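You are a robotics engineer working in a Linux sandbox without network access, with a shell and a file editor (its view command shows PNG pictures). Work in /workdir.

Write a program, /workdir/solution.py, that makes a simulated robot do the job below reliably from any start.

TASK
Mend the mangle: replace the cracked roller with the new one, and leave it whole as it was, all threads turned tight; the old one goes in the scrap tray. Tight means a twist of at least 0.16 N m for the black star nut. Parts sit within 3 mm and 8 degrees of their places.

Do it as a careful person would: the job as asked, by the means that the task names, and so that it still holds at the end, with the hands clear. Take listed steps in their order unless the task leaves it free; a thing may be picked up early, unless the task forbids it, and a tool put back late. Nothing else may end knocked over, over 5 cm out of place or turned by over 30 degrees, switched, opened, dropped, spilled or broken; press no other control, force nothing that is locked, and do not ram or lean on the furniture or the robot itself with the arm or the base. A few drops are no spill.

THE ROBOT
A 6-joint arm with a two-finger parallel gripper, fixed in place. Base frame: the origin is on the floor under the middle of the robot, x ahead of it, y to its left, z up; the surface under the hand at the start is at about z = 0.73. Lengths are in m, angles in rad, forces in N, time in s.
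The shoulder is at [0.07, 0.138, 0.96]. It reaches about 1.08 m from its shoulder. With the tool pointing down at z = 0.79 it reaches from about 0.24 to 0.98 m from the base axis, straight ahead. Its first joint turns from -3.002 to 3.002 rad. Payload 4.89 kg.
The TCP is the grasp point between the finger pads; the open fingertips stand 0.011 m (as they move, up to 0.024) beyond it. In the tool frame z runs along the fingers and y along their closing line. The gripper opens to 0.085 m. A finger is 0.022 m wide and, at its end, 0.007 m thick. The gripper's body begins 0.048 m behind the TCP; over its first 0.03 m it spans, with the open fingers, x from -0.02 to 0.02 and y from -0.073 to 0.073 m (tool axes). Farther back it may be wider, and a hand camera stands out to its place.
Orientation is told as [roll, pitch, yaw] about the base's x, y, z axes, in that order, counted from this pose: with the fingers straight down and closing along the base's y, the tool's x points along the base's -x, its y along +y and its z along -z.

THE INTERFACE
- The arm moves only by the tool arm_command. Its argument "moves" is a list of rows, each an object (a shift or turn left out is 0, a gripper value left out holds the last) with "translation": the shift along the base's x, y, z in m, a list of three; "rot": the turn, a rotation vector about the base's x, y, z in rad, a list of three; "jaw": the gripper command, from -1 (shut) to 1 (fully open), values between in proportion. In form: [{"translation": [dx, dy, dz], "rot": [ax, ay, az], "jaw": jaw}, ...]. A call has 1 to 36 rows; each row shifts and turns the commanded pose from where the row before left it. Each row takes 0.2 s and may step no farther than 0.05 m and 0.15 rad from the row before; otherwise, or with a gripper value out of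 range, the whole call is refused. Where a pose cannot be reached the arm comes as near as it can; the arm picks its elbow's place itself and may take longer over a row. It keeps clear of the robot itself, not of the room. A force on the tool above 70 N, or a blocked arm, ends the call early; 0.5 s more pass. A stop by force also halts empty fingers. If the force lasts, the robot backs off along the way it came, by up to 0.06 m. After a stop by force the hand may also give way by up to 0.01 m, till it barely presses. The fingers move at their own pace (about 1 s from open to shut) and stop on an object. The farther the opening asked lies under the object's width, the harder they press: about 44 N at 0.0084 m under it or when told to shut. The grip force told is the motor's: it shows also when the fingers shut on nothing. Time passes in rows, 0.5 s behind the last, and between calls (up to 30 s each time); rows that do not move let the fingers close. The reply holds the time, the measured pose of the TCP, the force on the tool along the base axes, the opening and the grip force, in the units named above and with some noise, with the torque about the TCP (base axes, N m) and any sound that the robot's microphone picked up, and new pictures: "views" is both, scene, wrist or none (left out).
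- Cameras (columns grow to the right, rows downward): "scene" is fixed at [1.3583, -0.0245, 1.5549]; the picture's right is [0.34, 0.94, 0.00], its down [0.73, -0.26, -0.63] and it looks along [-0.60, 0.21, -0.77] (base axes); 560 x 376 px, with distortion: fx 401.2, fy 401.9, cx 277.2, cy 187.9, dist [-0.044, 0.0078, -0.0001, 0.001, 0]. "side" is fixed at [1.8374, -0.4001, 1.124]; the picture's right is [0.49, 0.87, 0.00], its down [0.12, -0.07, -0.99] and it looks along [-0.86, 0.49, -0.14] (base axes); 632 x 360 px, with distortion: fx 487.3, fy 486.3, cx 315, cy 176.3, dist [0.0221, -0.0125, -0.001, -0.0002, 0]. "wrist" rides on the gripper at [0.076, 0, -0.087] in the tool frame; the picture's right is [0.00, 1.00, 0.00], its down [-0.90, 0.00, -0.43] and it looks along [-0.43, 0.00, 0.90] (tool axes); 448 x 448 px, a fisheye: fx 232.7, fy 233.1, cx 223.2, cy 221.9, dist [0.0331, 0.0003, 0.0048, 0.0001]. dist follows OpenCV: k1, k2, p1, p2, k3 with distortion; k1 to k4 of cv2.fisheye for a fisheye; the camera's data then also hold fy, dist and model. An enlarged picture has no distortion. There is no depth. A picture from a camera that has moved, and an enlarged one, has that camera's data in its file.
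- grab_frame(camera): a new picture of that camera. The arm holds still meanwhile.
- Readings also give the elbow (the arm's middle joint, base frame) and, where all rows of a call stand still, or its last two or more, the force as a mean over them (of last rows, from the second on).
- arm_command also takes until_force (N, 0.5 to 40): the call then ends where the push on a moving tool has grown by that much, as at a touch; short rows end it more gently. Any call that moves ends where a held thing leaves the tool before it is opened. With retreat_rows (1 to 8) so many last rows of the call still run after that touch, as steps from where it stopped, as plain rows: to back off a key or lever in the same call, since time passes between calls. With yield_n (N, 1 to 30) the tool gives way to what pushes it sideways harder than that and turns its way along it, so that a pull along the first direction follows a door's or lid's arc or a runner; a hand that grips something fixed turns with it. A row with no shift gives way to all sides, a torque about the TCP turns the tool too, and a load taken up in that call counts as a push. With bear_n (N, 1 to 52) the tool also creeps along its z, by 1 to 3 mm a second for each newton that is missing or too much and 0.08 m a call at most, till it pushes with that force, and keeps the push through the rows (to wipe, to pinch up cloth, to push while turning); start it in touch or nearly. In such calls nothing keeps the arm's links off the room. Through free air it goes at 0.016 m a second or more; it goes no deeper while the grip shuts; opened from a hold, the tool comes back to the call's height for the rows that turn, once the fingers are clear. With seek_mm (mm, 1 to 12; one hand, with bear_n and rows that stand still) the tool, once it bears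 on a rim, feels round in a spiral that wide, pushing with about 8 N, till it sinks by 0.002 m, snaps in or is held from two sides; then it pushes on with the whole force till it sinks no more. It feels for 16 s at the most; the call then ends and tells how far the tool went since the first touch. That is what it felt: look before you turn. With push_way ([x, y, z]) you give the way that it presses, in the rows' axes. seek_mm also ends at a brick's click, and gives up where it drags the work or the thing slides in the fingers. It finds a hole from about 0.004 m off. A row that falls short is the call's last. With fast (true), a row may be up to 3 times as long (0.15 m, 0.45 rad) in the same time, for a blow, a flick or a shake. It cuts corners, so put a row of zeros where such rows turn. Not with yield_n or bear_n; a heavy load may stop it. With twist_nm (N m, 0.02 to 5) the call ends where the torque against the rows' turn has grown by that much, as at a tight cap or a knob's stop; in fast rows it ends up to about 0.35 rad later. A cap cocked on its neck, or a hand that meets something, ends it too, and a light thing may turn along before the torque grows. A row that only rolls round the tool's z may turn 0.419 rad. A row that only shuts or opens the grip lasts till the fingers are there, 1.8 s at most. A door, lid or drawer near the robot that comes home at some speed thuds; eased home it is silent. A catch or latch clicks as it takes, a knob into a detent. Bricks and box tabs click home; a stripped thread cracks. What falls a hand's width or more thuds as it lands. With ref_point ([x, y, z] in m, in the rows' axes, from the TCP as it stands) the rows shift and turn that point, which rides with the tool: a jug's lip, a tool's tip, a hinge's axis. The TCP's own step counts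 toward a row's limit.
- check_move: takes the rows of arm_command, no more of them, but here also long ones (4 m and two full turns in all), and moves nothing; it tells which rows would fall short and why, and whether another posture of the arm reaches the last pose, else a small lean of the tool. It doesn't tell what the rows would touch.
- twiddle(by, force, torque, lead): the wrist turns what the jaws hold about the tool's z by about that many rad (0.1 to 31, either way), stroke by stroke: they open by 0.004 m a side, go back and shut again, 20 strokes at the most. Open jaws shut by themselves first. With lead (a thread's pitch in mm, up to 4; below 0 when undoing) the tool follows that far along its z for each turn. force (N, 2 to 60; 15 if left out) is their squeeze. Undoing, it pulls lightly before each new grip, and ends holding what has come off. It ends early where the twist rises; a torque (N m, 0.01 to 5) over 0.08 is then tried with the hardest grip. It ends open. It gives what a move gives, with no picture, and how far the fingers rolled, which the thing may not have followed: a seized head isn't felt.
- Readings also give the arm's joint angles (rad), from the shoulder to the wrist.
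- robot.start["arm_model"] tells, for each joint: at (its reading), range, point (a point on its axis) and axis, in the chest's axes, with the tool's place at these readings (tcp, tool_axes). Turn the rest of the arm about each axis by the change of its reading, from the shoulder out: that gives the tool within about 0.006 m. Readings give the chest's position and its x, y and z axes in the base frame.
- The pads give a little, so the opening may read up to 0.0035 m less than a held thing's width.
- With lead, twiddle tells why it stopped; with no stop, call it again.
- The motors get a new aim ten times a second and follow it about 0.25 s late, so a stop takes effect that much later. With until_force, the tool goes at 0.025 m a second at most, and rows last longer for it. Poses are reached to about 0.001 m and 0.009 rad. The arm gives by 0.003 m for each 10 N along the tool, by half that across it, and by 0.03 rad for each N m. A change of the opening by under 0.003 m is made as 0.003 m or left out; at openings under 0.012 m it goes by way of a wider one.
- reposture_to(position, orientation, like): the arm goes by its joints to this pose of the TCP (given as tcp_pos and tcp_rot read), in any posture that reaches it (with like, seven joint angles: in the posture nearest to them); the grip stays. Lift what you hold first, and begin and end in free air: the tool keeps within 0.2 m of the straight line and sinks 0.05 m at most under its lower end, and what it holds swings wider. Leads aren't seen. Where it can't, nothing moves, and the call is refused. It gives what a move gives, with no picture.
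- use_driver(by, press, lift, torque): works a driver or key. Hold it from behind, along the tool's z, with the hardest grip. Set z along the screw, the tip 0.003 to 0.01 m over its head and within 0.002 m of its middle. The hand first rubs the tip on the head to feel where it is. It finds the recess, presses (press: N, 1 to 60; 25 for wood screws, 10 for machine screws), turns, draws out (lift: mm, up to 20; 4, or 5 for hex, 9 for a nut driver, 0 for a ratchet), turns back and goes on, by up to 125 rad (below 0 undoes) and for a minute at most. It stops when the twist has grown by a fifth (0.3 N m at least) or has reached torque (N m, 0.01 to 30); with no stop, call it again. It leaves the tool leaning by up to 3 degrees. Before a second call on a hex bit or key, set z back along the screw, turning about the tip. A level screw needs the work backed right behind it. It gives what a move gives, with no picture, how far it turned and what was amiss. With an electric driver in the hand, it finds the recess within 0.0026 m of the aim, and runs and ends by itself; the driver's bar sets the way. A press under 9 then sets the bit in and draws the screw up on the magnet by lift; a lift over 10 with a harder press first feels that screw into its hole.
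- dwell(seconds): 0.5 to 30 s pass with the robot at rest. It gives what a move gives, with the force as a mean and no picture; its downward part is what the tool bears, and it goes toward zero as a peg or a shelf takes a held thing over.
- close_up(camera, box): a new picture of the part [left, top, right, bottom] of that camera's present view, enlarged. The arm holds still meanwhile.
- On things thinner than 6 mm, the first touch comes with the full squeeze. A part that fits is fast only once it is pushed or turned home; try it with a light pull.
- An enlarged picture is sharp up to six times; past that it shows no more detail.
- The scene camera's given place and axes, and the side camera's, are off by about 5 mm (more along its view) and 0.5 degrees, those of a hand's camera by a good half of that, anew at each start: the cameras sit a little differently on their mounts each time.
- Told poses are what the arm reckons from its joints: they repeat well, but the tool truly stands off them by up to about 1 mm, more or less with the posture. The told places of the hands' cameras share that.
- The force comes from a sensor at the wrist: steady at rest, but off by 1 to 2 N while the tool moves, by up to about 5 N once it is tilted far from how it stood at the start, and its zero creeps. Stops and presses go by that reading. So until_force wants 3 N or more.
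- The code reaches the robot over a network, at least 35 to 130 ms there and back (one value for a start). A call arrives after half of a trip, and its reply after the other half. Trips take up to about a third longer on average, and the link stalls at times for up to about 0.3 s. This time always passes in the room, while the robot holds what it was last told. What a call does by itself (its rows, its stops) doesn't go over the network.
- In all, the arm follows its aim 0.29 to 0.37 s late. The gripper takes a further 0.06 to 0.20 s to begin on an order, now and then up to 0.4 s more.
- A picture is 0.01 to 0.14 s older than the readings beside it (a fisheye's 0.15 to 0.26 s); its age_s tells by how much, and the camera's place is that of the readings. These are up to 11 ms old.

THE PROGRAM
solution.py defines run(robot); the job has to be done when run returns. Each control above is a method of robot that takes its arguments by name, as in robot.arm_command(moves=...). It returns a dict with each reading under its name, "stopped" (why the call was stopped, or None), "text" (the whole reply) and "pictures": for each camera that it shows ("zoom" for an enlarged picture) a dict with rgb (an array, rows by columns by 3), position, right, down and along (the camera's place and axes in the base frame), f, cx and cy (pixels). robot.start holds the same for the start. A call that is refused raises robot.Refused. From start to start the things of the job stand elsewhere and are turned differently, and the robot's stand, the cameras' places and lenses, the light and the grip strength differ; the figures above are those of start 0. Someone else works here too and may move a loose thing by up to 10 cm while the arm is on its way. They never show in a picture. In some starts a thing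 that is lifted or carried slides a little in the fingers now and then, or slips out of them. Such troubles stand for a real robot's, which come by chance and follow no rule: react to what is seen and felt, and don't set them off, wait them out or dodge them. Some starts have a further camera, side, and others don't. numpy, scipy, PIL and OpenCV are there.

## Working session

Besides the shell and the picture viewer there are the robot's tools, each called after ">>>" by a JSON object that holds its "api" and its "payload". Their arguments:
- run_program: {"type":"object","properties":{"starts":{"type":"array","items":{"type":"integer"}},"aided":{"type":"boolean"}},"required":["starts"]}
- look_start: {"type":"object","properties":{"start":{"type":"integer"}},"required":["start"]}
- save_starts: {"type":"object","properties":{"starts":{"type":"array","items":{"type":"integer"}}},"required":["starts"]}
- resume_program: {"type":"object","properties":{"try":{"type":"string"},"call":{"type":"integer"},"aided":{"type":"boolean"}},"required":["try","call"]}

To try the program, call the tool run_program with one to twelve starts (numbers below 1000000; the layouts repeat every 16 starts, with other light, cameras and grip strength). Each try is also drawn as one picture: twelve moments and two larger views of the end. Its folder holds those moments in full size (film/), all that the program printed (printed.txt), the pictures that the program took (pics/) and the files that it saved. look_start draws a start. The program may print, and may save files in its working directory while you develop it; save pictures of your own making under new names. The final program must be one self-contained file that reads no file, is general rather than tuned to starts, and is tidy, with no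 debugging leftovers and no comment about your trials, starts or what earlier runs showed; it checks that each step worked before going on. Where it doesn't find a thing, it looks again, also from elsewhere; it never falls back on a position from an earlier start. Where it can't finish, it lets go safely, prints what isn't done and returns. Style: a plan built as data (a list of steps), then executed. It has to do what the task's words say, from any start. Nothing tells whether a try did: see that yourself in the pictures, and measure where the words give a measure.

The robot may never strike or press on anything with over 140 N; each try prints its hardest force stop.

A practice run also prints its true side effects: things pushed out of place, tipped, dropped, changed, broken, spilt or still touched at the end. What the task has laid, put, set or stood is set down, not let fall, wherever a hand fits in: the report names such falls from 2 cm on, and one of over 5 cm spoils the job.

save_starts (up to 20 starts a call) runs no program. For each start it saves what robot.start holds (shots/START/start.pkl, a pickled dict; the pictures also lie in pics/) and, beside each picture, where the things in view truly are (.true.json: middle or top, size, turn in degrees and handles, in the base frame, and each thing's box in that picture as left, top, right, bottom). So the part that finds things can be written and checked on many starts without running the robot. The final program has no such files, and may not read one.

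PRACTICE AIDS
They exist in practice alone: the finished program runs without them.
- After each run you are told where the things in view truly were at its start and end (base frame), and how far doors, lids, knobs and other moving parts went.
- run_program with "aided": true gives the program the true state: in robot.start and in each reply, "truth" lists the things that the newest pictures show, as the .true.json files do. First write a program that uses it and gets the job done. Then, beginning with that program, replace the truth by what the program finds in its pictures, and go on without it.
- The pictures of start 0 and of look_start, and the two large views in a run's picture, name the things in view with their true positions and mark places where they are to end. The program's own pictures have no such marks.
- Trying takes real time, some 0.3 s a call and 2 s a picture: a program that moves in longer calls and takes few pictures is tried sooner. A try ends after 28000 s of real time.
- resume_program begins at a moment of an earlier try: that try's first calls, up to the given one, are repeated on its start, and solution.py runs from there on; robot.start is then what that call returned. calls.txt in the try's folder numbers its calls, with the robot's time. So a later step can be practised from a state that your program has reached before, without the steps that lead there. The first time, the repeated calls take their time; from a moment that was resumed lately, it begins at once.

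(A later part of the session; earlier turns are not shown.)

```bash
cd /workdir
for s in 66 70; do echo == $s; sed -n '/forced drop/,$p' runs/021_start$s/trace.txt | cut -c1-230 | head -42; done
```

```text
== 66
  forced drop #71 ('first nut', -0.12, 0.038) from 88 [([120.0, 0.0, 116.0], 0), ([-119.0, 37.0, 20.0], 0)]
  the arm was stopped (forced)
  the first nut has slipped out
    #78 spot first nut ok 0.61/0.33 n62 [783.6  -9.3 749.2] y-112.2 l[-1.   0.4] ERR [-1.4 -0.3 -0.8] yaw -1.2 tilt 0 12.3s
      #81 t201 STOP stopped in row 15: the force on the tool changed by as much as was asked; the commanded po  F[4.5, -1.5, 0.2] z0.7829
  wipe #82 [-52. -30.   0.] moved [-54.3 -29.7 -25.2] F [ 5.  -1.2  0.2] lean [ 19.8 -34.8   0. ]
    t: 205.4 | tcp_pos: [0.7247, -0.0415, 0.7577] | tcp_rot: [0.003, 0.698, -2.62] | wrist_force: [5.0, -1.2, 0.2] | moment: [0.15, 0.57, 0.35] | gripper_width: 0.0 | grasp_force: 30.8 | joint angles: [-0.469, 0.764, 0.0, 2.009, 3
    #90 spot first nut ok 0.70/0.40 n62 [756.7 -24.3 737.7] y-113.4 l[ 5.7 -3.9] ERR [-1.3 -0.3 -2.3] yaw -1.4 tilt 23 11.8s
    #96 spot first nut ok 0.73/0.39 n62 [757.  -23.8 738.2] y-111.0 l[11.2 -9.3] ERR [-1.   0.2 -1.8] yaw 1.0 tilt 23 23.4s
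    #99 spot first nut ok 0.67/0.00 n4 [756.9 -23.6 738.2] y-112.6 l[11.1 -9.7] ERR [-1.1  0.4 -1.8] yaw -0.6 tilt 23 0.1s
    #101 spot first nut ok 0.60/0.00 n4 [757.9 -24.2 738.2] y-113.6 l[  8.2 -12.5] ERR [-0.1 -0.2 -1.8] yaw -1.6 tilt 23 0.1s
      #103 t267 STOP stopped in row 6: the force on the tool changed by as much as was asked; the commanded pos  F[-1.1, -0.5, 1.3] z0.7630
  the fingers met something on their way to the first nut
    #112 spot first nut ok 0.76/0.45 n62 [757.3 -23.7 738.2] y-115.0 l[ 13.6 -12.3] ERR [-0.7  0.3 -1.8] yaw -3.0 tilt 23 16.2s
      #115 t306 STOP stopped in row 15: the force on the tool changed by as much as was asked; the commanded po  F[2.5, -1.3, 0.6] z0.7748
  wipe #116 [-30. -52.   0.] moved [-29.2 -51.  -19.5] F [5.4 3.  5.8] lean [ 34.9 -20.1   0. ]
    t: 310.7 | tcp_pos: [0.7249, -0.081, 0.7553] | tcp_rot: [0.0, 0.703, -2.094] | wrist_force: [5.4, 3.0, 5.8] | moment: [0.14, 0.38, 0.33] | gripper_width: 0.0 | grasp_force: 30.4 | joint angles: [-0.569, 0.757, 0.0, 1.792, 2.51
    #124 spot first nut ok 0.58/0.37 n62 [757.6 -25.  737.2] y-115.7 l[ 3.3 -2.2] ERR [-1.4 -1.  -2.8] yaw -5.7 tilt 26 15.5s
    #130 spot first nut ok 0.67/0.43 n62 [757.2 -24.7 737.3] y-115.1 l[ 7.6 -2.8] ERR [-1.8 -0.7 -2.7] yaw -5.1 tilt 26 13.5s
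    #133 spot first nut ok 0.79/0.00 n4 [756.7 -24.8 737.3] y-111.2 l[ 8.1 -2.4] ERR [-2.3 -0.8 -2.7] yaw -1.2 tilt 26 0.2s
    #135 spot first nut ok 0.47/0.16 n8 [756.4 -24.6 737.3] y-96.6 l[ 8.1 -2.6] ERR [-2.6 -0.6 -2.7] yaw 13.4 tilt 26 0.5s
      #138 t375 STOP stopped in row 7: the force on the tool changed by as much as was asked; the commanded pos  F[-0.6, 0.6, 1.3] z0.7630
  the fingers met something on their way to the first nut
    #147 spot first nut ok 0.69/0.37 n62 [757.4 -24.4 738.2] y-112.2 l[12.9 -4.4] ERR [-1.6 -0.4 -1.8] yaw -2.2 tilt 26 12.4s
      #150 t412 STOP stopped in row 15: the force on the tool changed by as much as was asked; the commanded po  F[1.8, -0.6, 0.1] z0.7753
  wipe #151 [-30. -52.   0.] moved [-29.4 -50.9 -19.1] F [3.8 2.4 4.7] lean [ 25.1 -14.5   0. ]
    t: 416.3 | tcp_pos: [0.7269, -0.0768, 0.7562] | tcp_rot: [0.002, 0.506, -2.089] | wrist_force: [3.8, 2.4, 4.7] | moment: [0.09, 0.27, 0.13] | gripper_width: 0.0 | grasp_force: 30.4 | joint angles: [-0.499, 0.726, 0.0, 1.765, 2
    #159 spot first nut ok 0.57/0.36 n62 [758.3 -25.1 737.4] y-115.7 l[ 3.2 -1. ] ERR [-1.7 -1.1 -3.6] yaw -4.7 tilt 27 12.7s
    #165 spot first nut ok 0.65/0.39 n62 [757.8 -25.2 737.7] y-113.0 l[ 7.8 -2.4] ERR [-2.2 -1.2 -3.3] yaw -2.0 tilt 27 14.5s
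      #168 t471 STOP stopped in row 15: the force on the tool changed by as much as was asked; the commanded po  F[4.5, -1.0, 0.2] z0.7703
  wipe #169 [-52. -30.   0.] moved [-51.2 -28.5 -19.3] F [7.2 0.8 5.6] lean [ 20.2 -35.1   0. ]
    t: 475.6 | tcp_pos: [0.6975, -0.0595, 0.751] | tcp_rot: [0.707, -0.002, -1.045] | wrist_force: [7.2, 0.8, 5.6] | moment: [0.29, 0.49, 0.33] | gripper_width: 0.0 | grasp_force: 28.1 | joint angles: [-0.531, 0.756, 0.0, 2.077, 3
    #177 spot first nut ok 0.68/0.40 n62 [759.6 -26.5 737.6] y-120.7 l[ 2.4 -2.6] ERR [-1.4 -0.5 -2.4] yaw -3.7 tilt 26 10.8s
    #183 spot first nut ok 0.66/0.43 n62 [759.4 -26.2 737.1] y-118.7 l[ 6.5 -5.8] ERR [-1.6 -0.2 -2.9] yaw -1.7 tilt 26 17.8s
      #186 t531 STOP stopped in row 15: the force on the tool changed by as much as was asked; the commanded po  F[2.8, -0.6, 1.1] z0.7744
  wipe #187 [-52. -30.   0.] moved [-51.4 -30.1 -18.4] F [7.  1.6 6.6] lean [ 14.2 -25.3   0. ]
    t: 536.1 | tcp_pos: [0.7053, -0.0571, 0.756] | tcp_rot: [0.004, 0.506, -2.62] | wrist_force: [7.0, 1.6, 6.6] | moment: [0.14, 0.38, 0.16] | gripper_width: 0.0 | grasp_force: 27.8 | joint angles: [-0.452, 0.686, 0.0, 1.995, 2.9
    #195 spot first nut ok 0.68/0.38 n62 [760.5 -27.  737.3] y-122.7 l[ 2.9 -3.7] ERR [-1.5 -1.  -2.7] yaw -2.7 tilt 25 10.5s
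    #201 spot first nut ok 0.63/0.39 n62 [760.4 -26.7 737.4] y-124.1 l[ 7.8 -5.1] ERR [-1.6 -0.7 -2.6] yaw -4.1 tilt 25 15.2s
      #204 t591 STOP stopped in row 15: the force on the tool changed by as much as was asked; the commanded po  F[3.5, -0.8, 0.8] z0.7754
  wipe #205 [-52. -30.   0.] moved [-50.6 -28.9 -19.2] F [5.4 1.3 5.1] lean [ 14.5 -25.2   0. ]
    t: 595.7 | tcp_pos: [0.7071, -0.0572, 0.7562] | tcp_rot: [0.0, 0.508, -2.62] | wrist_force: [5.4, 1.3, 5.1] | moment: [0.07, 0.35, 0.11] | gripper_width: 0.0 | grasp_force: 29.6 | joint angles: [-0.452, 0.688, 0.0, 1.988, 2.97
== 70
  forced drop #71 ('first nut', -0.1, -0.072) from 24 [([-97.0, -68.0, 11.0], 31), ([121.0, 0.0, 116.0], 0)]
  the arm was stopped (forced)
  the first nut has slipped out
    #78 spot first nut ok 0.50/0.42 n62 [431.2 515.3 739. ] y124.8 l[2.7 2.2] ERR [-0.8 -1.7 -2. ] yaw -3.2 tilt 31 13.7s
      #81 t210 STOP stopped in row 15: the force on the tool changed by as much as was asked; the commanded po  F[-0.8, -0.7, 0.9] z0.7725
  wipe #82 [ 30. -52.   0.] moved [ 29.9 -51.2 -19.5] F [-2.7  2.2  5.1] lean [25.1 14.5 -0. ]
    t: 214.4 | tcp_pos: [0.4633, 0.46, 0.753] | tcp_rot: [0.506, -0.002, 0.526] | wrist_force: [-2.7, 2.2, 5.1] | moment: [0.05, -0.05, -0.03] | gripper_width: 0.0 | grasp_force: 24.9 | joint angles: [0.429, 0.648, 0.0, 1.92, 2.51
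    #90 spot first nut ok 0.52/0.35 n62 [431.3 515.7 738.5] y131.7 l[3.3 3.1] ERR [ 0.3 -1.3 -2.5] yaw -0.3 tilt 29 12.3s
    #96 spot first nut ok 0.53/0.35 n62 [431.  515.5 739.2] y130.1 l[4.2 6.1] ERR [-0.  -1.5 -1.8] yaw -1.9 tilt 29 8.3s
      #99 t277 STOP stopped in row 15: the force on the tool changed by as much as was asked; the commanded po  F[-1.2, -0.3, 0.8] z0.7736
  wipe #100 [ 30. -52.   0.] moved [ 29.6 -51.5 -18.3] F [-3.7  3.2  6.2] lean [34.9 20.  -0. ]
    t: 281.4 | tcp_pos: [0.4637, 0.4578, 0.7553] | tcp_rot: [0.0, -0.702, 2.091] | wrist_force: [-3.7, 3.2, 6.2] | moment: [0.01, -0.13, -0.03] | gripper_width: 0.0 | grasp_force: 35.3 | joint angles: [0.356, 0.675, 0.0, 1.934, 2.
    #108 spot first nut ok 0.47/0.37 n62 [430.5 515.8 739.5] y134.9 l[1.  1.7] ERR [-0.5 -1.2 -1.5] yaw -1.1 tilt 28 11.9s
    #114 spot first nut ok 0.54/0.36 n62 [430.3 515.7 739.7] y135.4 l[2.6 4.8] ERR [-0.7 -1.3 -1.3] yaw -0.6 tilt 28 12.6s
      #117 t343 STOP stopped in row 15: the force on the tool changed by as much as was asked; the commanded po  F[-0.4, -0.6, 0.7] z0.7731
  wipe #118 [ 30. -52.   0.] moved [ 30.8 -50.9 -20.2] F [-3.3  2.2  5. ] lean [25.  14.6 -0. ]
    t: 347.4 | tcp_pos: [0.4626, 0.4602, 0.7529] | tcp_rot: [0.505, 0.002, 0.524] | wrist_force: [-3.3, 2.2, 5.0] | moment: [0.07, -0.13, 0.04] | gripper_width: 0.0 | grasp_force: 34.1 | joint angles: [0.429, 0.648, 0.0, 1.92, 2.5
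    #126 spot first nut ok 0.48/0.29 n62 [430.2 515.7 739. ] y140.8 l[1.1 2. ] ERR [ 0.2 -1.3 -2. ] yaw 1.8 tilt 25 16.0s
    #132 spot first nut ok 0.61/0.39 n62 [429.9 516.2 739.1] y138.4 l[3.1 5.8] ERR [-0.1 -0.8 -1.9] yaw -0.6 tilt 25 16.7s
      #135 t409 STOP stopped in row 15: the force on the tool changed by as much as was asked; the commanded po  F[-0.8, -0.6, 1.0] z0.7726
  wipe #136 [ 30. -52.   0.] moved [ 30.2 -51.7 -19.9] F [-2.3  3.3  4.6] lean [25.  14.4 -0. ]
    t: 413.8 | tcp_pos: [0.463, 0.4593, 0.7527] | tcp_rot: [0.503, 0.0, 0.522] | wrist_force: [-2.3, 3.3, 4.6] | moment: [-0.01, -0.1, 0.0] | gripper_width: 0.0 | grasp_force: 35.1 | joint angles: [0.429, 0.646, 0.0, 1.923, 2.519,
    #144 spot first nut ok 0.51/0.38 n62 [429.1 515.2 738.8] y146.1 l[1.7 2.7] ERR [ 0.1 -1.8 -1.2] yaw 4.1 tilt 26 22.1s
    #150 spot first nut ok 0.62/0.37 n62 [428.9 515.6 739.1] y141.4 l[3.8 7.3] ERR [-0.1 -1.4 -0.9] yaw -0.6 tilt 26 13.3s
      #153 t475 STOP stopped in row 15: the force on the tool changed by as much as was asked; the commanded po  F[-0.8, -1.1, 1.0] z0.7733
  wipe #154 [ 30. -52.   0.] moved [ 30.6 -51.2 -20.4] F [-3.6  4.   7. ] lean [25.2 14.4 -0. ]
    t: 479.5 | tcp_pos: [0.4612, 0.46, 0.7529] | tcp_rot: [0.506, -0.002, 0.523] | wrist_force: [-3.6, 4.0, 7.0] | moment: [0.03, 0.03, 0.0] | gripper_width: 0.0 | grasp_force: 32.7 | joint angles: [0.429, 0.646, 0.0, 1.927, 2.522
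    #162 spot first nut ok 0.45/0.33 n62 [428.5 515.1 738.6] y146.0 l[1.  2.6] ERR [-0.5 -1.9 -1.4] yaw 2.0 tilt 26 23.0s
    #168 spot first nut ok 0.59/0.36 n62 [428.4 515.6 738.7] y142.1 l[3.4 6.2] ERR [-0.6 -1.4 -1.3] yaw -1.9 tilt 26 8.3s
      #171 t540 STOP stopped in row 15: the force on the tool changed by as much as was asked; the commanded po  F[-0.8, -0.6, 1.4] z0.7732
  wipe #172 [ 30. -52.   0.] moved [ 30.2 -51.1 -20.2] F [-3.4  3.9  7.6] lean [25.1 14.5 -0. ]
    t: 545.2 | tcp_pos: [0.4609, 0.46, 0.753] | tcp_rot: [0.506, 0.002, 0.522] | wrist_force: [-3.4, 3.9, 7.6] | moment: [0.05, -0.07, 0.05] | gripper_width: 0.0 | grasp_force: 35.0 | joint angles: [0.431, 0.646, 0.0, 1.925, 2.519
    #180 spot first nut ok 0.49/0.34 n62 [428.5 514.9 738.6] y144.4 l[1.6 2.7] ERR [ 0.5 -2.1 -1.4] yaw -0.6 tilt 26 27.6s
    #186 spot first nut ok 0.58/0.39 n62 [428.1 515.4 738.8] y142.8 l[3.8 4.6] ERR [ 0.1 -1.6 -1.2] yaw -2.2 tilt 26 7.2s
      #189 t608 STOP stopped in row 15: the force on the tool changed by as much as was asked; the commanded po  F[-0.6, -1.6, 2.3] z0.7708
  wipe #190 [ 30. -52.   0.] moved [ 29.2 -50.6 -19.7] F [-3.5  3.1  6.6] lean [34.7 20.4 -0. ]
    t: 612.2 | tcp_pos: [0.4624, 0.4563, 0.7511] | tcp_rot: [0.703, 0.002, 0.529] | wrist_force: [-3.5, 3.1, 6.6] | moment: [0.04, -0.08, 0.02] | gripper_width: 0.0 | grasp_force: 32.7 | joint angles: [0.354, 0.682, 0.0, 1.936, 2.
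    #198 spot first nut ok 0.47/0.35 n62 [428.3 515.  738.3] y144.2 l[1.9 2.7] ERR [ 0.3 -1.  -1.7] yaw -1.8 tilt 25 14.7s
    #204 spot first nut ok 0.62/0.35 n62 [428.  515.4 738.6] y143.5 l[4.5 6.8] ERR [-0.  -0.6 -1.4] yaw -2.5 tilt 25 6.8s
      #207 t673 STOP stopped in row 15: the force on the tool changed by as much as was asked; the commanded po  F[-0.7, -0.5, 1.1] z0.7733
  wipe #208 [ 30. -52.   0.] moved [ 30.3 -51.4 -20.5] F [-3.   2.6  5.6] lean [25.  14.4 -0. ]
    t: 677.6 | tcp_pos: [0.4602, 0.4592, 0.7528] | tcp_rot: [0.504, -0.001, 0.524] | wrist_force: [-3.0, 2.6, 5.6] | moment: [0.0, 0.0, 0.01] | gripper_width: 0.0 | grasp_force: 35.2 | joint angles: [0.429, 0.644, 0.0, 1.93, 2.524
```

```bash
cd /workdir && for s in 72 80 77; do echo == $s; sed -n '/forced drop/,$p' runs/021_start$s/trace.txt | cut -c1-200 | grep -v "^    t" | head -36; done
```

```text
== 72
  forced drop #153 ('spring bar', 0, -0.072) from 40 [([-1.0, -69.0, 6.0], 0)]
  the arm was stopped (forced)
  the spring bar has slipped out
    #161 spot spring bar ok 0.86/0.30 n61 [896.4 -25.4 735.3] y120.9 l[ 0.  -0.2] ERR [ 0.4  0.6 -0.7] yaw -0.1 tilt 0 18.7s
      #164 t364 STOP stopped in row 15: the force on the tool changed by as much as was asked; the commanded po  F[0.3, 0.4, 0.9] z0.7659
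  wipe #165 [ 30. -52.   0.] moved [ 29.9 -51.7   0. ] F [-0.6  2.3  4.9] lean [ 0.1 -0.1  0. ]
    #173 spot spring bar ok 0.82/0.30 n61 [926.6 -75.8 735.9] y121.2 l[ 0.4 -0.7] ERR [ 0.6  0.2 -0.1] yaw 0.2 tilt 0 25.6s
      #176 t405 STOP stopped in row 15: the force on the tool changed by as much as was asked; the commanded po  F[0.1, -0.3, 1.7] z0.7678
  wipe #177 [-30.  52.   0.] moved [-28.7  51.7   0. ] F [ 1.3 -2.2  6.7] lean [-12.5  -7.5   0. ]
    #185 spot spring bar ok 0.81/0.30 n61 [897.5 -24.4 735.1] y121.1 l[-0.1  0.2] ERR [ 0.5  0.6 -0.9] yaw 0.1 tilt 0 20.4s
      #188 t446 STOP stopped in row 15: the force on the tool changed by as much as was asked; the commanded po  F[-0.3, -0.7, 1.1] z0.7657
  wipe #189 [ 30. -52.   0.] moved [ 29.8 -51.6   0.1] F [-0.5  1.8  5.7] lean [ 0.1 -0.2  0. ]
    #197 spot spring bar ok 0.83/0.31 n61 [926.9 -75.7 735.1] y121.1 l[ 0.3 -0.5] ERR [-0.1  0.3 -0.9] yaw 0.1 tilt 0 11.1s
      #200 t486 STOP stopped in row 15: the force on the tool changed by as much as was asked; the commanded po  F[-0.3, -0.2, 1.2] z0.7677
  wipe #201 [-30.  52.   0.] moved [-29.2  51.5   0.2] F [ 1.2 -1.8  5.1] lean [-12.3  -7.3   0. ]
    #209 spot spring bar ok 0.81/0.30 n61 [897.5 -24.3 734.6] y121.1 l[-0.2  0.3] ERR [ 0.5 -0.3 -1.4] yaw 0.1 tilt 0 21.9s
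      #212 t528 STOP stopped in row 15: the force on the tool changed by as much as was asked; the commanded po  F[-0.4, -0.3, 1.3] z0.7658
  wipe #213 [ 30. -52.   0.] moved [ 29.4 -51.9   0.1] F [-1.9  1.3  4. ] lean [ 0.1 -0.2  0. ]
    #221 spot spring bar ok 0.83/0.31 n61 [926.8 -75.8 735.4] y121.1 l[ 0.3 -0.4] ERR [ 0.8  0.2 -0.6] yaw 0.1 tilt 0 19.7s
      #224 t569 STOP stopped in row 15: the force on the tool changed by as much as was asked; the commanded po  F[0.1, -0.3, 1.3] z0.7678
  wipe #225 [-30.  52.   0.] moved [-29.4  52.2   0.2] F [ 1.1 -1.7  6.9] lean [-12.4  -7.3   0. ]
    #233 spot spring bar ok 0.83/0.31 n61 [897.6 -24.1 735.3] y121.0 l[-0.3  0.5] ERR [ 0.6 -0.1 -0.7] yaw 0.0 tilt 0 21.2s
      #236 t610 STOP stopped in row 15: the force on the tool changed by as much as was asked; the commanded po  F[0.1, -0.3, 1.2] z0.7658
  wipe #237 [ 30. -52.   0.] moved [ 29.8 -51.6   0.1] F [-1.4  2.1  5.5] lean [ 0.1 -0.1  0. ]
    #245 spot spring bar ok 0.83/0.31 n61 [927.6 -75.4 735.1] y121.1 l[ 1.3 -2.1] ERR [ 0.6  0.6 -0.9] yaw 0.1 tilt 0 26.3s
      #248 t652 STOP stopped in row 15: the force on the tool changed by as much as was asked; the commanded po  F[0.0, 0.2, 1.4] z0.7679
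  wipe #249 [-30.  52.   0.] moved [-28.8  52.6  -0.1] F [ 1.  -2.4  6.5] lean [-12.3  -7.5   0. ]
    #257 spot spring bar ok 0.79/0.30 n61 [898.9 -23.4 735.7] y121.0 l[ 0.6 -1.1] ERR [-0.1 -0.4 -0.3] yaw 0.0 tilt 0 11.8s
      #260 t691 STOP stopped in row 15: the force on the tool changed by as much as was asked; the commanded po  F[-0.5, 0.0, 1.4] z0.7658
  wipe #261 [ 30. -52.   0.] moved [ 29.2 -52.7  -0.2] F [-1.8  1.9  6.3] lean [ 0.1 -0.1  0. ]
  the spring bar will not stand upright
    #271 spot spring bar ok 0.83/0.30 n61 [928.3 -75.4 735.1] y121.0 l[ 1.1 -1.9] ERR [ 0.3  0.6 -0.9] yaw 0.0 tilt 0 10.0s
      #274 t732 STOP stopped in row 15: the force on the tool changed by as much as was asked; the commanded po  F[-0.4, -0.1, 1.8] z0.7678
  wipe #275 [-30.  52.   0.] moved [-29.7  51.9  -0.1] F [ 0.5 -1.7  5. ] lean [-12.4  -7.2   0. ]
    #283 spot spring bar ok 0.81/0.30 n61 [898.8 -23.9 735.9] y121.0 l[ 2.  -3.4] ERR [ 0.8  0.1 -0.1] yaw 0.0 tilt 0 10.3s
      #286 t772 STOP stopped in row 15: the force on the tool changed by as much as was asked; the commanded po  F[-0.6, -0.2, 1.3] z0.7657
== 80
  forced drop #153 ('spring bar', 0, 0.045) from 80 [([-1.0, 80.0, 14.0], 90)]
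  the arm was stopped (forced)
  the spring bar has slipped out
    #160 spot spring bar ok 0.85/0.44 n61 [765.2 138.1 743.4] y18.8 lUP[  0. -10.   0.] ERR [ 0.2  0.1 -0.6] yaw -0.2 tilt 90 18.6s
    #166 spot spring bar ok 0.79/0.39 n61 [765.5 138.  743.2] y18.8 lUP[-0.  10.   0.2] ERR [ 0.5  0.  -0.8] yaw -0.2 tilt 90 22.4s
      #169 t371 STOP stopped in row 15: the force on the tool changed by as much as was asked; the commanded po  F[-0.8, 0.0, 0.6] z0.7817
  wipe #170 [-52. -30.   0.] moved [-51.9 -29.3  -0.2] F [2.7 1.2 4.5] lean [-0.  -0.2  0. ]
    #178 spot spring bar ok 0.71/0.28 n61 [759.9 131.3 743.8] y-160.8 lUP[ 0.  10.  -0.1] ERR [-0.1  0.3 -0.2] yaw 0.2 tilt 90 13.0s
    #184 spot spring bar ok 0.79/0.38 n61 [760.2 131.1 743.7] y-160.8 lUP[  0.  -10.    0.1] ERR [ 0.2  0.1 -0.3] yaw 0.2 tilt 90 15.6s
      #187 t432 STOP stopped in row 15: the force on the tool changed by as much as was asked; the commanded po  F[-0.1, 0.4, 1.0] z0.7836
  wipe #188 [-60.   0.   0.] moved [-62.2   0.   -9.9] F [-0.3  0.3 -0.1] lean [ -0.1 -14.4   0. ]
    #196 spot spring bar ok 0.67/0.41 n61 [759.8 130.9 743.3] y-160.2 lUP[ -0.  -10.   -0.1] ERR [-0.2  0.9 -0.7] yaw -0.2 tilt 90 13.3s
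    #202 spot spring bar ok 0.78/0.45 n61 [760.  130.3 743. ] y-160.3 lUP[  0.  -10.    0.1] ERR [ 0.   0.3 -1. ] yaw -0.3 tilt 90 20.5s
      #205 t497 STOP stopped in row 15: the force on the tool changed by as much as was asked; the commanded po  F[0.0, 0.6, 0.1] z0.7835
  wipe #206 [-60.   0.   0.] moved [-60.9   0.  -13.6] F [-0.6 -0.7  0.2] lean [ -0.2 -14.2   0. ]
    #214 spot spring bar ok 0.74/0.41 n61 [759.6 128.9 743.4] y-159.5 lUP[ -0.  -10.   -0.1] ERR [-0.4 -0.1 -0.6] yaw 0.5 tilt 90 21.8s
    #220 spot spring bar ok 0.79/0.37 n61 [759.8 128.6 743.6] y-159.6 lUP[  0.  -10.    0.2] ERR [-0.2 -0.4 -0.4] yaw 0.4 tilt 90 15.0s
      #223 t562 STOP stopped in row 15: the force on the tool changed by as much as was asked; the commanded po  F[-0.2, 0.3, 0.3] z0.7834
  wipe #224 [-60.   0.   0.] moved [-60.9   0.1 -13.4] F [-0.3 -0.1  0.1] lean [ -0.1 -14.2   0. ]
    #232 spot spring bar ok 0.73/0.40 n61 [759.  127.8 743.5] y-158.8 lUP[ -0.  -10.   -0.1] ERR [ 0.   0.8 -0.5] yaw 0.2 tilt 90 9.7s
    #238 spot spring bar ok 0.68/0.42 n61 [759.4 127.6 743.1] y-158.9 lUP[-0.  10.  -0.1] ERR [ 0.4  0.6 -0.9] yaw 0.1 tilt 90 9.3s
      #241 t627 STOP stopped in row 15: the force on the tool changed by as much as was asked; the commanded po  F[-0.6, 0.5, 1.2] z0.7835
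  wipe #242 [-60.   0.   0.] moved [-60.   -0.1 -13.9] F [-0.5  0.2 -0.1] lean [  0.1 -14.2   0. ]
    #250 spot spring bar ok 0.74/0.60 n61 [758.4 126.9 743.2] y-158.3 lUP[ -0.  -10.   -0.1] ERR [ 0.4 -0.1 -0.8] yaw -0.3 tilt 90 10.5s
    #256 spot spring bar ok 0.77/0.43 n59 [758.6 126.5 743.8] y-158.4 lUP[  0.  -10.    0.2] ERR [ 0.6 -0.5 -0.2] yaw -0.4 tilt 90 11.5s
      #259 t691 STOP stopped in row 15: the force on the tool changed by as much as was asked; the commanded po  F[-0.6, 0.0, 0.6] z0.7834
  wipe #260 [-60.   0.   0.] moved [-60.7  -0.5 -10.8] F [-0.3  0.5  0.1] lean [  0.  -14.3   0. ]
    #268 spot spring bar ok 0.75/0.43 n61 [758.1 126.1 743.2] y-157.7 lUP[ -0.  -10.   -0.1] ERR [ 0.1  0.1 -0.8] yaw 0.3 tilt 90 9.8s
    #274 spot spring bar ok 0.72/0.42 n59 [758.3 125.9 743.3] y-157.9 lUP[  0.  -10.    0.2] ERR [ 0.3 -0.1 -0.7] yaw 0.1 tilt 90 26.5s
      #277 t757 STOP stopped in row 15: the force on the tool changed by as much as was asked; the commanded po  F[-1.0, 0.3, 0.3] z0.7836
  wipe #278 [-60.   0.   0.] moved [-61.   -0.2 -13.5] F [-0.7 -0.1 -0.2] lean [  0.3 -14.4   0. ]
    #286 spot spring bar ok 0.58/0.33 n61 [756.8 127.9 743.6] y-157.2 lUP[ 0.  -9.8 -1.9] ERR [-1.2  2.9 -0.4] yaw -0.2 tilt 90 9.9s
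    #292 spot spring bar ok 0.64/0.57 n59 [758.1 124.  743.4] y-157.1 lUP[ -0. -10.   1.] ERR [ 0.1 -1.  -0.6] yaw -0.1 tilt 90 10.4s
      #295 t821 STOP stopped in row 15: the force on the tool changed by as much as was asked; the commanded po  F[-0.8, 0.0, 1.0] z0.7836
  wipe #296 [-60.   0.   0.] moved [-61.4   0.1 -13.3] F [-0.4  0.1 -0.2] lean [ -0.1 -14.1   0. ]
    #304 spot spring bar ok 0.91/0.60 n61 [758.6 121.7 744. ] y-156.6 lUP[ 0.   9.7 -2.5] ERR [ 1.6 -3.3 -0. ] yaw 0.4 tilt 90 10.5s
== 77
  forced drop #71 ('first nut', -0.152, 0) from 116 [([-152.0, 1.0, 8.0], 0), ([120.0, 2.0, 116.0], 0)]
  the arm was stopped (forced)
  the first nut has slipped out
    #79 spot first nut MISSED 0.29/0.23 n62 [544.9 407.3 738. ] y1.0 l[0. 0.] ERR [-0.1 -0.7  0. ] yaw 14.0 tilt 0 12.1s
    #85 spot first nut MISSED 0.25/0.21 n62 [544.9 407.3 738. ] y1.0 l[0. 0.] ERR [-0.1 -0.7  0. ] yaw 14.0 tilt 0 10.8s
    #91 spot first nut MISSED 0.26/0.24 n74 [544.9 407.3 738. ] y1.0 l[0. 0.] ERR [-0.1 -0.7  0. ] yaw 14.0 tilt 0 39.8s
    #97 spot first nut ok 0.47/0.27 n74 [731.4 431.2 756.7] y7.9 lUP[  0.  -10.   -0.6] ERR [-85.6  18.2 -89.3] yaw 6.9 tilt 0 24.2s
    #103 spot first nut MISSED 0.08/0.06 n62 [731.4 431.2 756.7] y7.9 lUP[  0.  -10.   -0.6] ERR [-85.6  18.2 -89.3] yaw 6.9 tilt 0 12.0s
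    #109 spot first nut MISSED 0.24/0.23 n62 [731.4 431.2 756.7] y7.9 lUP[  0.  -10.   -0.6] ERR [-85.6  18.2 -89.3] yaw 6.9 tilt 0 11.8s
    #115 spot first nut ok 0.46/0.37 n74 [425.6 444.3 746.1] y62.9 lUP[-0.  -9.9 -1.1] ERR [-119.4   36.3    8.1] yaw 15.9 tilt 0 31.0s
    #121 spot first nut MISSED 0.23/0.18 n62 [425.6 444.3 746.1] y62.9 lUP[-0.  -9.9 -1.1] ERR [-119.4   36.3    8.1] yaw 15.9 tilt 0 14.1s
    #127 spot first nut MISSED 0.24/0.23 n62 [425.6 444.3 746.1] y62.9 lUP[-0.  -9.9 -1.1] ERR [-119.4   36.3    8.1] yaw 15.9 tilt 0 15.4s
    #133 spot first nut ok 0.53/0.35 n74 [427.7 447.1 747.9] y97.6 lUP[-4.9 -8.4 -2.1] ERR [-117.3   39.1    9.9] yaw -9.4 tilt 0 32.4s
    #139 spot first nut MISSED 0.22/0.22 n62 [427.7 447.1 747.9] y97.6 lUP[-4.9 -8.4 -2.1] ERR [-117.3   39.1    9.9] yaw -9.4 tilt 0 6.1s
    #145 spot first nut MISSED 0.23/0.20 n62 [427.7 447.1 747.9] y97.6 lUP[-4.9 -8.4 -2.1] ERR [-117.3   39.1    9.9] yaw -9.4 tilt 0 9.8s
    #151 spot first nut ok 0.51/0.23 n74 [429.3 451.1 747.5] y129.1 lUP[-8.5 -4.8 -2.3] ERR [-115.7   43.1    9.5] yaw 22.1 tilt 0 46.9s
  the first nut is not seen from near by
    #159 spot first nut MISSED 0.14/0.13 n62 [429.3 451.1 747.5] y129.1 lUP[-8.5 -4.8 -2.3] ERR [-115.7   43.1    9.5] yaw 22.1 tilt 0 27.8s
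    #165 spot first nut MISSED 0.22/0.19 n62 [429.3 451.1 747.5] y129.1 lUP[-8.5 -4.8 -2.3] ERR [-115.7   43.1    9.5] yaw 22.1 tilt 0 13.8s
    #171 spot first nut ok 0.47/0.33 n74 [429.4 450.6 747.2] y129.1 lUP[-8.4 -4.8 -2.3] ERR [-115.6   42.6    9.2] yaw 22.1 tilt 0 30.3s
    #177 spot first nut MISSED 0.24/0.23 n62 [429.4 450.6 747.2] y129.1 lUP[-8.4 -4.8 -2.3] ERR [-115.6   42.6    9.2] yaw 22.1 tilt 0 11.5s
    #183 spot first nut MISSED 0.22/0.20 n62 [429.4 450.6 747.2] y129.1 lUP[-8.4 -4.8 -2.3] ERR [-115.6   42.6    9.2] yaw 22.1 tilt 0 16.9s
    #189 spot first nut ok 0.46/0.34 n74 [428.8 449.6 746.4] y114.7 lUP[-7.  -6.7 -2.4] ERR [-116.2   41.6    8.4] yaw 7.7 tilt 0 19.3s
    #195 spot first nut MISSED 0.20/0.19 n62 [428.8 449.6 746.4] y114.7 lUP[-7.  -6.7 -2.4] ERR [-116.2   41.6    8.4] yaw 7.7 tilt 0 6.9s
    #201 spot first nut MISSED 0.24/0.19 n62 [428.8 449.6 746.4] y114.7 lUP[-7.  -6.7 -2.4] ERR [-116.2   41.6    8.4] yaw 7.7 tilt 0 9.3s
    #207 spot first nut ok 0.49/0.26 n74 [429.2 450.4 747.2] y128.9 lUP[-8.5 -4.7 -2.4] ERR [-115.8   42.4    9.2] yaw 21.9 tilt 0 38.6s
    #213 spot first nut MISSED 0.25/0.23 n62 [429.2 450.4 747.2] y128.9 lUP[-8.5 -4.7 -2.4] ERR [-115.8   42.4    9.2] yaw 21.9 tilt 0 6.1s
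    #219 spot first nut MISSED 0.24/0.18 n62 [429.2 450.4 747.2] y128.9 lUP[-8.5 -4.7 -2.4] ERR [-115.8   42.4    9.2] yaw 21.9 tilt 0 12.1s
    #225 spot first nut MISSED 0.42/0.31 n74 [429.2 450.4 747.2] y128.9 lUP[-8.5 -4.7 -2.4] ERR [-115.8   42.4    9.2] yaw 21.9 tilt 0 18.6s
    #231 spot first nut ok 0.46/0.32 n74 [733.4 430.1 756.1] y62.3 lUP[-8.6 -4.9 -1.5] ERR [-83.6  17.1 -89.9] yaw 1.3 tilt 0 20.7s
  the first nut is not seen from near by
    #239 spot first nut MISSED 0.24/0.22 n62 [733.4 430.1 756.1] y62.3 lUP[-8.6 -4.9 -1.5] ERR [-83.6  17.1 -89.9] yaw 1.3 tilt 0 13.8s
    #245 spot first nut MISSED 0.21/0.19 n62 [733.4 430.1 756.1] y62.3 lUP[-8.6 -4.9 -1.5] ERR [-83.6  17.1 -89.9] yaw 1.3 tilt 0 12.1s
    #251 spot first nut MISSED 0.32/0.27 n74 [733.4 430.1 756.1] y62.3 lUP[-8.6 -4.9 -1.5] ERR [-83.6  17.1 -89.9] yaw 1.3 tilt 0 20.6s
    #257 spot first nut MISSED 0.42/0.39 n74 [733.4 430.1 756.1] y62.3 lUP[-8.6 -4.9 -1.5] ERR [-83.6  17.1 -89.9] yaw 1.3 tilt 0 25.0s
  the first nut is not to be found
```

```bash
cd /workdir && for s in 78 79 68; do echo == $s; sed -n '/forced drop/,$p' runs/021_start$s/trace.txt | cut -c1-210 | grep -v "^    t" | sed 's/STOP stopped in row/S/; s/the force on the tool changed by as much as was asked; the commanded pos\?/touch/' | head -34; done
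```

```text
== 78
  forced drop #166 ('first block', -0.05, 0.038) from 72 [([95.0, -0.0, 83.0], 4), ([-20.0, 35.0, 28.0], 41)]
  the arm was stopped (forced)
  the first block has slipped out
    #173 spot first block ok 0.51/0.27 n74 [ 436.2 -641.2  760.3] y139.9 lUP[ 0.1 10.  -0.3] ERR [-5.8  3.8  2.3] yaw 88.9 tilt 41 43.5s
    #179 spot first block ok 0.58/0.36 n74 [ 435.1 -641.   759.7] y135.3 lUP[-0.2  9.9 -1.1] ERR [-6.9  4.   1.7] yaw 84.3 tilt 41 34.8s
    #190 spot first block ok 0.50/0.37 n74 [ 434.  -641.6  758.1] y141.6 lUP[ 0.4  9.9 -1.1] ERR [-7.   3.4  0.1] yaw 87.6 tilt 41 41.5s
      #193 t487 S 15: touch  F[-0.5, 0.8, 0.7] z0.7986
      #194 t490 S 12: the force on the tool passed its limit at 70 N (the readings are from a  F[-0.7, 0.3, -0.1] z0.7964
  wipe #194 [-60.   0.   0.] moved [-30.8   0.7  -2.2] F [-0.7  0.3 -0.1] lean [-0.1  0.2  0. ]
    #202 spot first block ok 0.77/0.54 n74 [ 389.2 -646.5  742.2] y-130.7 lUP[  0.5   0.2 -10. ] ERR [ 1.2 -0.5 -0.8] yaw -46.7 tilt 180 43.5s
    #205 spot first block ok 0.78/0.00 n1 [ 389.1 -647.   742.2] y-158.2 lUP[  0.3   0.2 -10. ] ERR [ 1.1 -1.  -0.8] yaw -74.2 tilt 180 0.1s
    #207 spot first block ok 0.71/0.00 n1 [ 388.9 -646.4  742.2] y-160.6 lUP[  0.1   0.1 -10. ] ERR [ 0.9 -0.4 -0.8] yaw -76.6 tilt 180 0.0s
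    #213 held first block 0.76 n13 [ -0.7   0.2 -25. ] y-2.5 lUP[ -0.3  -0.  -10. ] moved [-0.   0.2 -1.2] ERR [-0.1 -0.3 -2.7] yaw 16.6 tilt 179
      #215 t558 S 17: touch  F[-0.8, 0.4, 0.7] z0.7662
    #216 held first block 0.71 n1 [ -0.7   0.3 -25. ] y-8.4 lUP[ -0.2  -0.  -10. ] moved [ 0.   0.1 -0. ] ERR [ 0.7  0.1 -2.7] yaw -39.8 tilt 177
    #219 spot first block ok 0.62/0.00 n1 [ 430.8 -384.8  743.5] y-153.6 lUP[ -0.1   0.  -10. ] ERR [0.8 0.2 0.5] yaw 30.4 tilt 180 0.1s
      #225 t581 S 10: touch  F[-5.7, 2.8, -0.9] z0.7515
    #235 spot first block ok 0.57/0.41 n74 [ 432.  -384.8  741.5] y177.7 lUP[-10.    0.1  -0.9] ERR [ 1.   0.2 -0.5] yaw 0.7 tilt 90 51.4s
      #242 t645 S 9: touch  F[-5.6, 3.0, -1.2] z0.7516
    #252 spot first block ok 0.73/0.36 n74 [ 435.3 -384.5  743. ] y177.7 l[-0.1 -6.8] ERR [ 2.3  0.5 -0. ] yaw 0.7 tilt 0 26.4s
    #255 spot first block ok 0.63/0.00 n1 [ 434.9 -384.5  743. ] y177.4 l[ 0.2 -5.2] ERR [ 1.9  0.5 -0. ] yaw 0.4 tilt 0 0.0s
    #257 spot first block ok 0.71/0.00 n1 [ 433.9 -384.7  743. ] y177.6 l[ 0.1 -4.2] ERR [ 0.9  0.3 -0. ] yaw 0.6 tilt 0 0.0s
    #261 held first block 0.64 n1 [  0.6   0.1 -26.1] y-0.1 l[0.1 2.3] moved [0.1 0.1 0. ] ERR [ 0.7 -0.2 -0. ] yaw 0.5 tilt 0
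    #265 held first block 0.71 n1 [  0.6   0.3 -26.1] y-0.0 l[0.1 1.4] moved [ 0.   0.2 -0. ] ERR [0.7 0.  0.3] yaw 0.6 tilt 2
      #267 t713 S 16: touch  F[-1.0, -0.1, -0.1] z0.7698
    #268 held first block 0.66 n13 [  0.6   0.5 -26.1] y-0.0 l[0.3 1.8] moved [-0.   0.1  0. ] ERR [0.3 0.2 0.7] yaw 0.6 tilt 1
    #271 spot first block ok 0.76/0.00 n1 [ 320.3 -824.9  743. ] y-73.1 l[-0.5 -0.1] ERR [ 0.3  0.1 -0. ] yaw -0.1 tilt 0 0.1s
lay the second block aside
put the cracked roller in the scrap tray
fit the new roller
fit the first block
fit the second block
fit the spring bar
set the first nut on its stud
== 79
  forced drop #160 ('first block', -0.12, -0.036) from 60 [([95.0, -2.0, 83.0], 4), ([-119.0, -45.0, 28.0], 41)]
  the arm was stopped (forced)
  the first block has slipped out
    #167 spot first block ok 0.43/0.14 n74 [ 503.7 -681.2  752.6] y-99.1 lUP[9.9 1.1 0.1] ERR [ 0.7  0.8 -5.4] yaw -9.1 tilt 41 29.7s
      #170 t390 S 14: touch  F[0.3, 0.4, 0.4] z0.7961
  wipe #171 [52. 30.  0.] moved [ 53.3  29.6 -39.1] F [-0.9  0.3  0.7] lean [-20.   34.9   0. ]
    #179 spot first block ok 0.77/0.14 n74 [ 490.5 -680.9  755.9] y-89.5 l[0.8 2.1] ERR [-0.5  1.1  0.9] yaw 0.5 tilt 0 32.7s
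    #185 spot first block ok 0.78/0.14 n74 [ 490.4 -681.   755.9] y-89.3 l[0.3 0.1] ERR [-0.6  1.   0.9] yaw 0.7 tilt 0 30.8s
      #188 t476 S 15: touch  F[0.3, -0.6, 1.6] z0.7943
  wipe #189 [60.  0.  0.] moved [ 61.4  -0.2 -15.2] F [-0.3  0.   1.1] lean [ 0.  28.6 -0. ]
    #197 spot first block ok 0.76/0.44 n74 [ 490.1 -681.7  755. ] y-89.4 l[-0.1  1.2] ERR [-0.9  0.3  0. ] yaw 0.6 tilt 0 35.9s
    #203 spot first block ok 0.77/0.10 n74 [ 490.4 -681.6  754.6] y-89.6 l[ 0.1 -0.7] ERR [-0.6  0.4 -0.4] yaw 0.4 tilt 0 37.3s
      #206 t561 S 15: touch  F[0.5, -0.5, 1.1] z0.7943
  wipe #207 [60.  0.  0.] moved [ 61.    0.6 -18.8] F [ 0.  -0.9  0.9] lean [ 0.  28.6  0. ]
    #215 spot first block ok 0.76/0.29 n74 [ 488.7 -681.6  755.8] y-89.3 l[0.4 1.7] ERR [-0.3  0.4  0.8] yaw 0.7 tilt 0 51.3s
    #221 spot first block ok 0.77/0.09 n74 [ 488.8 -681.6  756.1] y-89.0 l[0.5 0. ] ERR [-0.2  0.4  1.1] yaw 1.0 tilt 0 26.7s
      #224 t647 S 15: touch  F[0.5, -1.2, 1.6] z0.7942
  wipe #225 [60.  0.  0.] moved [60.5  0.1 -9.4] F [-0.2 -0.6  0.9] lean [ 0.1 28.7 -0. ]
    #233 spot first block ok 0.70/0.45 n74 [ 542.2 -682.6  746.1] y-87.4 lUP[ -0. -10.  -0.] ERR [0.2 0.4 0.1] yaw 1.6 tilt 90 45.2s
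    #236 spot first block ok 0.76/0.00 n1 [ 542.1 -682.1  746.1] y-88.0 lUP[ -0.  -10.   -0.1] ERR [0.1 0.9 0.1] yaw 1.0 tilt 90 0.1s
    #238 spot first block ok 0.57/0.37 n17 [ 550.5 -597.1  746. ] y-98.8 lUP[ -0.1 -10.    0. ] ERR [-0.5 -0.1 -0. ] yaw 0.2 tilt 90 1.8s
    #240 spot first block ok 0.69/0.00 n1 [ 550.4 -596.9  746. ] y-98.8 lUP[ -0.1 -10.    0.2] ERR [-0.6  0.1 -0. ] yaw 0.2 tilt 90 0.1s
    #246 held first block 0.66 n13 [  0.2   0.2 -21.1] y90.1 lUP[ -0.  -10.   -0.1] moved [-0.   0.2 -1.3] ERR [ 0.7  0.5 -1. ] yaw 0.5 tilt 90
      #248 t726 S 16: touch  F[-0.6, -0.2, 0.1] z0.7659
    #249 held first block 0.65 n13 [  0.2   0.2 -21.1] y90.2 lUP[ -0.  -10.   -0.2] moved [-0.  0. -0.] ERR [ 0.7  0.1 -1.2] yaw 0.5 tilt 88
    #252 spot first block ok 0.70/0.00 n1 [ 499.1 -305.8  746.1] y98.7 lUP[ -0.  -10.   -0.1] ERR [-0.9  0.2  0.1] yaw 0.7 tilt 90 0.1s
      #258 t744 S 10: touch  F[1.7, -1.2, 2.7] z0.7542
    #268 spot first block ok 0.70/0.20 n74 [ 498.1 -305.4  743.1] y98.5 l[0.8 1. ] ERR [0.1 0.6 0.1] yaw -0.5 tilt 0 42.8s
    #271 spot first block ok 0.81/0.00 n1 [ 498.1 -305.4  743.1] y98.3 l[-0.4  0.8] ERR [0.1 0.6 0.1] yaw -0.7 tilt 0 0.0s
    #273 spot first block ok 0.80/0.00 n1 [ 498.2 -305.4  743.1] y98.7 l[-0.2  0.3] ERR [0.2 0.6 0.1] yaw -0.3 tilt 0 0.0s
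    #277 held first block 0.78 n1 [ -0.1  -0.1 -26.7] y-179.9 l[ 0.  -0.3] moved [ 0.1 -0.1 -0. ] ERR [0.2 0.5 0.1] yaw -0.4 tilt 0
    #281 held first block 0.80 n1 [ -0.1  -0.  -26.7] y-179.8 l[0.  1.8] moved [-0.   0.1 -0. ] ERR [-0.7  0.3  0.1] yaw 0.6 tilt 0
      #283 t816 S 16: touch  F[-0.5, -0.2, 0.0] z0.7699
    #284 held first block 0.78 n1 [ -0.1  -0.1 -26.7] y-179.8 l[0.1 2.6] moved [-0. -0. -0.] ERR [-0.4 -0.2  0.2] yaw 0.0 tilt 1
== 68
  forced drop #71 ('first nut', -0.06, -0.037) from 116 [([120.0, 1.0, 116.0], 0), ([-59.0, -37.0, 20.0], 0)]
  the arm was stopped (forced)
  the first nut has slipped out
    #78 spot first nut ok 0.66/0.28 n62 [759.1 145.6 750.3] y106.5 l[-0.3 -0.6] ERR [ 0.1 -0.4  0.3] yaw 0.5 tilt 0 16.0s
      #81 t209 S 15: touch  F[1.4, -1.5, -0.1] z0.7828
  wipe #82 [30. 52.  0.] moved [ 29.9  51.9 -27.7] F [-1.1 -5.9  7.8] lean [-35.1  20.5   0. ]
    #90 spot first nut ok 0.70/0.31 n62 [758.3 143.4 750.2] y100.9 l[0.8 0.1] ERR [ 0.3 -0.6  0.2] yaw -0.1 tilt 0 30.7s
    #96 spot first nut ok 0.71/0.29 n62 [758.3 143.4 750.3] y101.7 l[ 0.3 -0.7] ERR [ 0.3 -0.6  0.3] yaw 0.7 tilt 0 8.1s
      #99 t275 S 15: touch  F[1.2, -0.8, 0.3] z0.7837
  wipe #100 [52. 30.  0.] moved [ 52.8  29.6 -20.7] F [ 0.5 -1.   0.1] lean [-14.2  25.    0. ]
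    #108 spot first nut ok 0.48/0.44 n62 [786.  157.9 738. ] y100.9 l[0.3 3.5] ERR [ 1.  -0.1 -4. ] yaw -5.1 tilt 45 15.8s
    #114 spot first nut ok 0.55/0.32 n62 [786.5 158.3 739.1] y103.7 l[-0.7  3.3] ERR [ 1.5  0.3 -2.9] yaw -2.3 tilt 45 7.6s
      #117 t340 S 15: touch  F[0.4, -0.8, 1.4] z0.7764
  wipe #118 [52. 30.  0.] moved [ 51.8  29.3 -20.8] F [-4.2 -2.3  7.5] lean [-7.2 12.6  0. ]
    #126 spot first nut ok 0.60/0.42 n62 [788.1 158.8 739.9] y96.4 l[-2.2  2.8] ERR [ 3.1  0.8 -0.1] yaw -1.6 tilt 24 16.3s
    #132 spot first nut ok 0.54/0.40 n62 [786.5 158.3 738.6] y90.0 l[-2.4  3.2] ERR [ 1.5  0.3 -1.4] yaw -8.0 tilt 24 18.9s
      #135 t404 S 15: touch  F[-0.2, -0.7, 1.1] z0.7761
  wipe #136 [52. 30.  0.] moved [ 52.   29.4 -20.6] F [-2.3 -2.   4.3] lean [-7.3 12.4  0. ]
    #144 spot first nut ok 0.61/0.43 n62 [788.5 159.7 740.6] y93.5 l[-2.1  1.5] ERR [3.5 0.7 0.6] yaw -4.5 tilt 24 17.4s
    #150 spot first nut ok 0.51/0.42 n62 [786.9 158.5 739.1] y90.1 l[-3.   2.3] ERR [ 1.9 -0.5 -0.9] yaw -7.9 tilt 24 15.7s
      #153 t467 S 15: touch  F[0.7, -1.4, 0.7] z0.7760
  wipe #154 [52. 30.  0.] moved [ 51.8  29.2 -20.3] F [-2.5 -4.1  5.3] lean [-7.4 12.2  0. ]
    #162 spot first nut ok 0.59/0.40 n62 [788.1 159.8 739.5] y95.2 l[-1.7  2.1] ERR [ 3.1  0.8 -0.5] yaw 0.2 tilt 23 25.2s
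    #168 spot first nut ok 0.57/0.32 n62 [787.6 159.1 740.9] y89.7 l[-6.4  6.1] ERR [2.6 0.1 0.9] yaw -5.3 tilt 23 14.6s
    #171 spot first nut ok 0.63/0.00 n4 [787.4 158.2 740.9] y90.5 l[-6.6  6.1] ERR [ 2.4 -0.8  0.9] yaw -4.5 tilt 23 0.1s
    #173 spot first nut ok 0.54/0.00 n4 [788.2 159.3 740.9] y92.7 l[-6.8  5.5] ERR [3.2 0.3 0.9] yaw -2.3 tilt 23 0.1s
    #177 held first nut 0.35 n4 [ -0.2  -0.3 -20.7] y58.8 l[  0.2 -20.4] moved [-0.2 -0.3 -0.1] ERR [2.2 0.9 0.9] yaw -4.4 tilt 23
    #181 held first nut 0.62 n52 [  2.   -0.4 -26.6] y57.5 l[  0.3 -14.2] moved [ 2.2 -0.1 -5.9] ERR [ 2.5 -1.  -5. ] yaw -4.4 tilt 15
      #183 t547 S 17: touch  F[0.6, -0.5, 0.4] z0.7603
    #184 held first nut 0.71 n52 [  2.   -0.3 -26.6] y60.0 l[  0.3 -13.6] moved [-0.  0.  0.] ERR [ 3.5 -0.9 -5. ] yaw -1.3 tilt 9
    #193 spot first nut ok 0.76/0.41 n62 [845.  173.8 738.2] y59.7 l[1.6 1.2] ERR [ 0.  -0.2  0.2] yaw -0.3 tilt 0 20.0s
unscrew the second nut
lay the second nut aside
lay the spring bar aside
```

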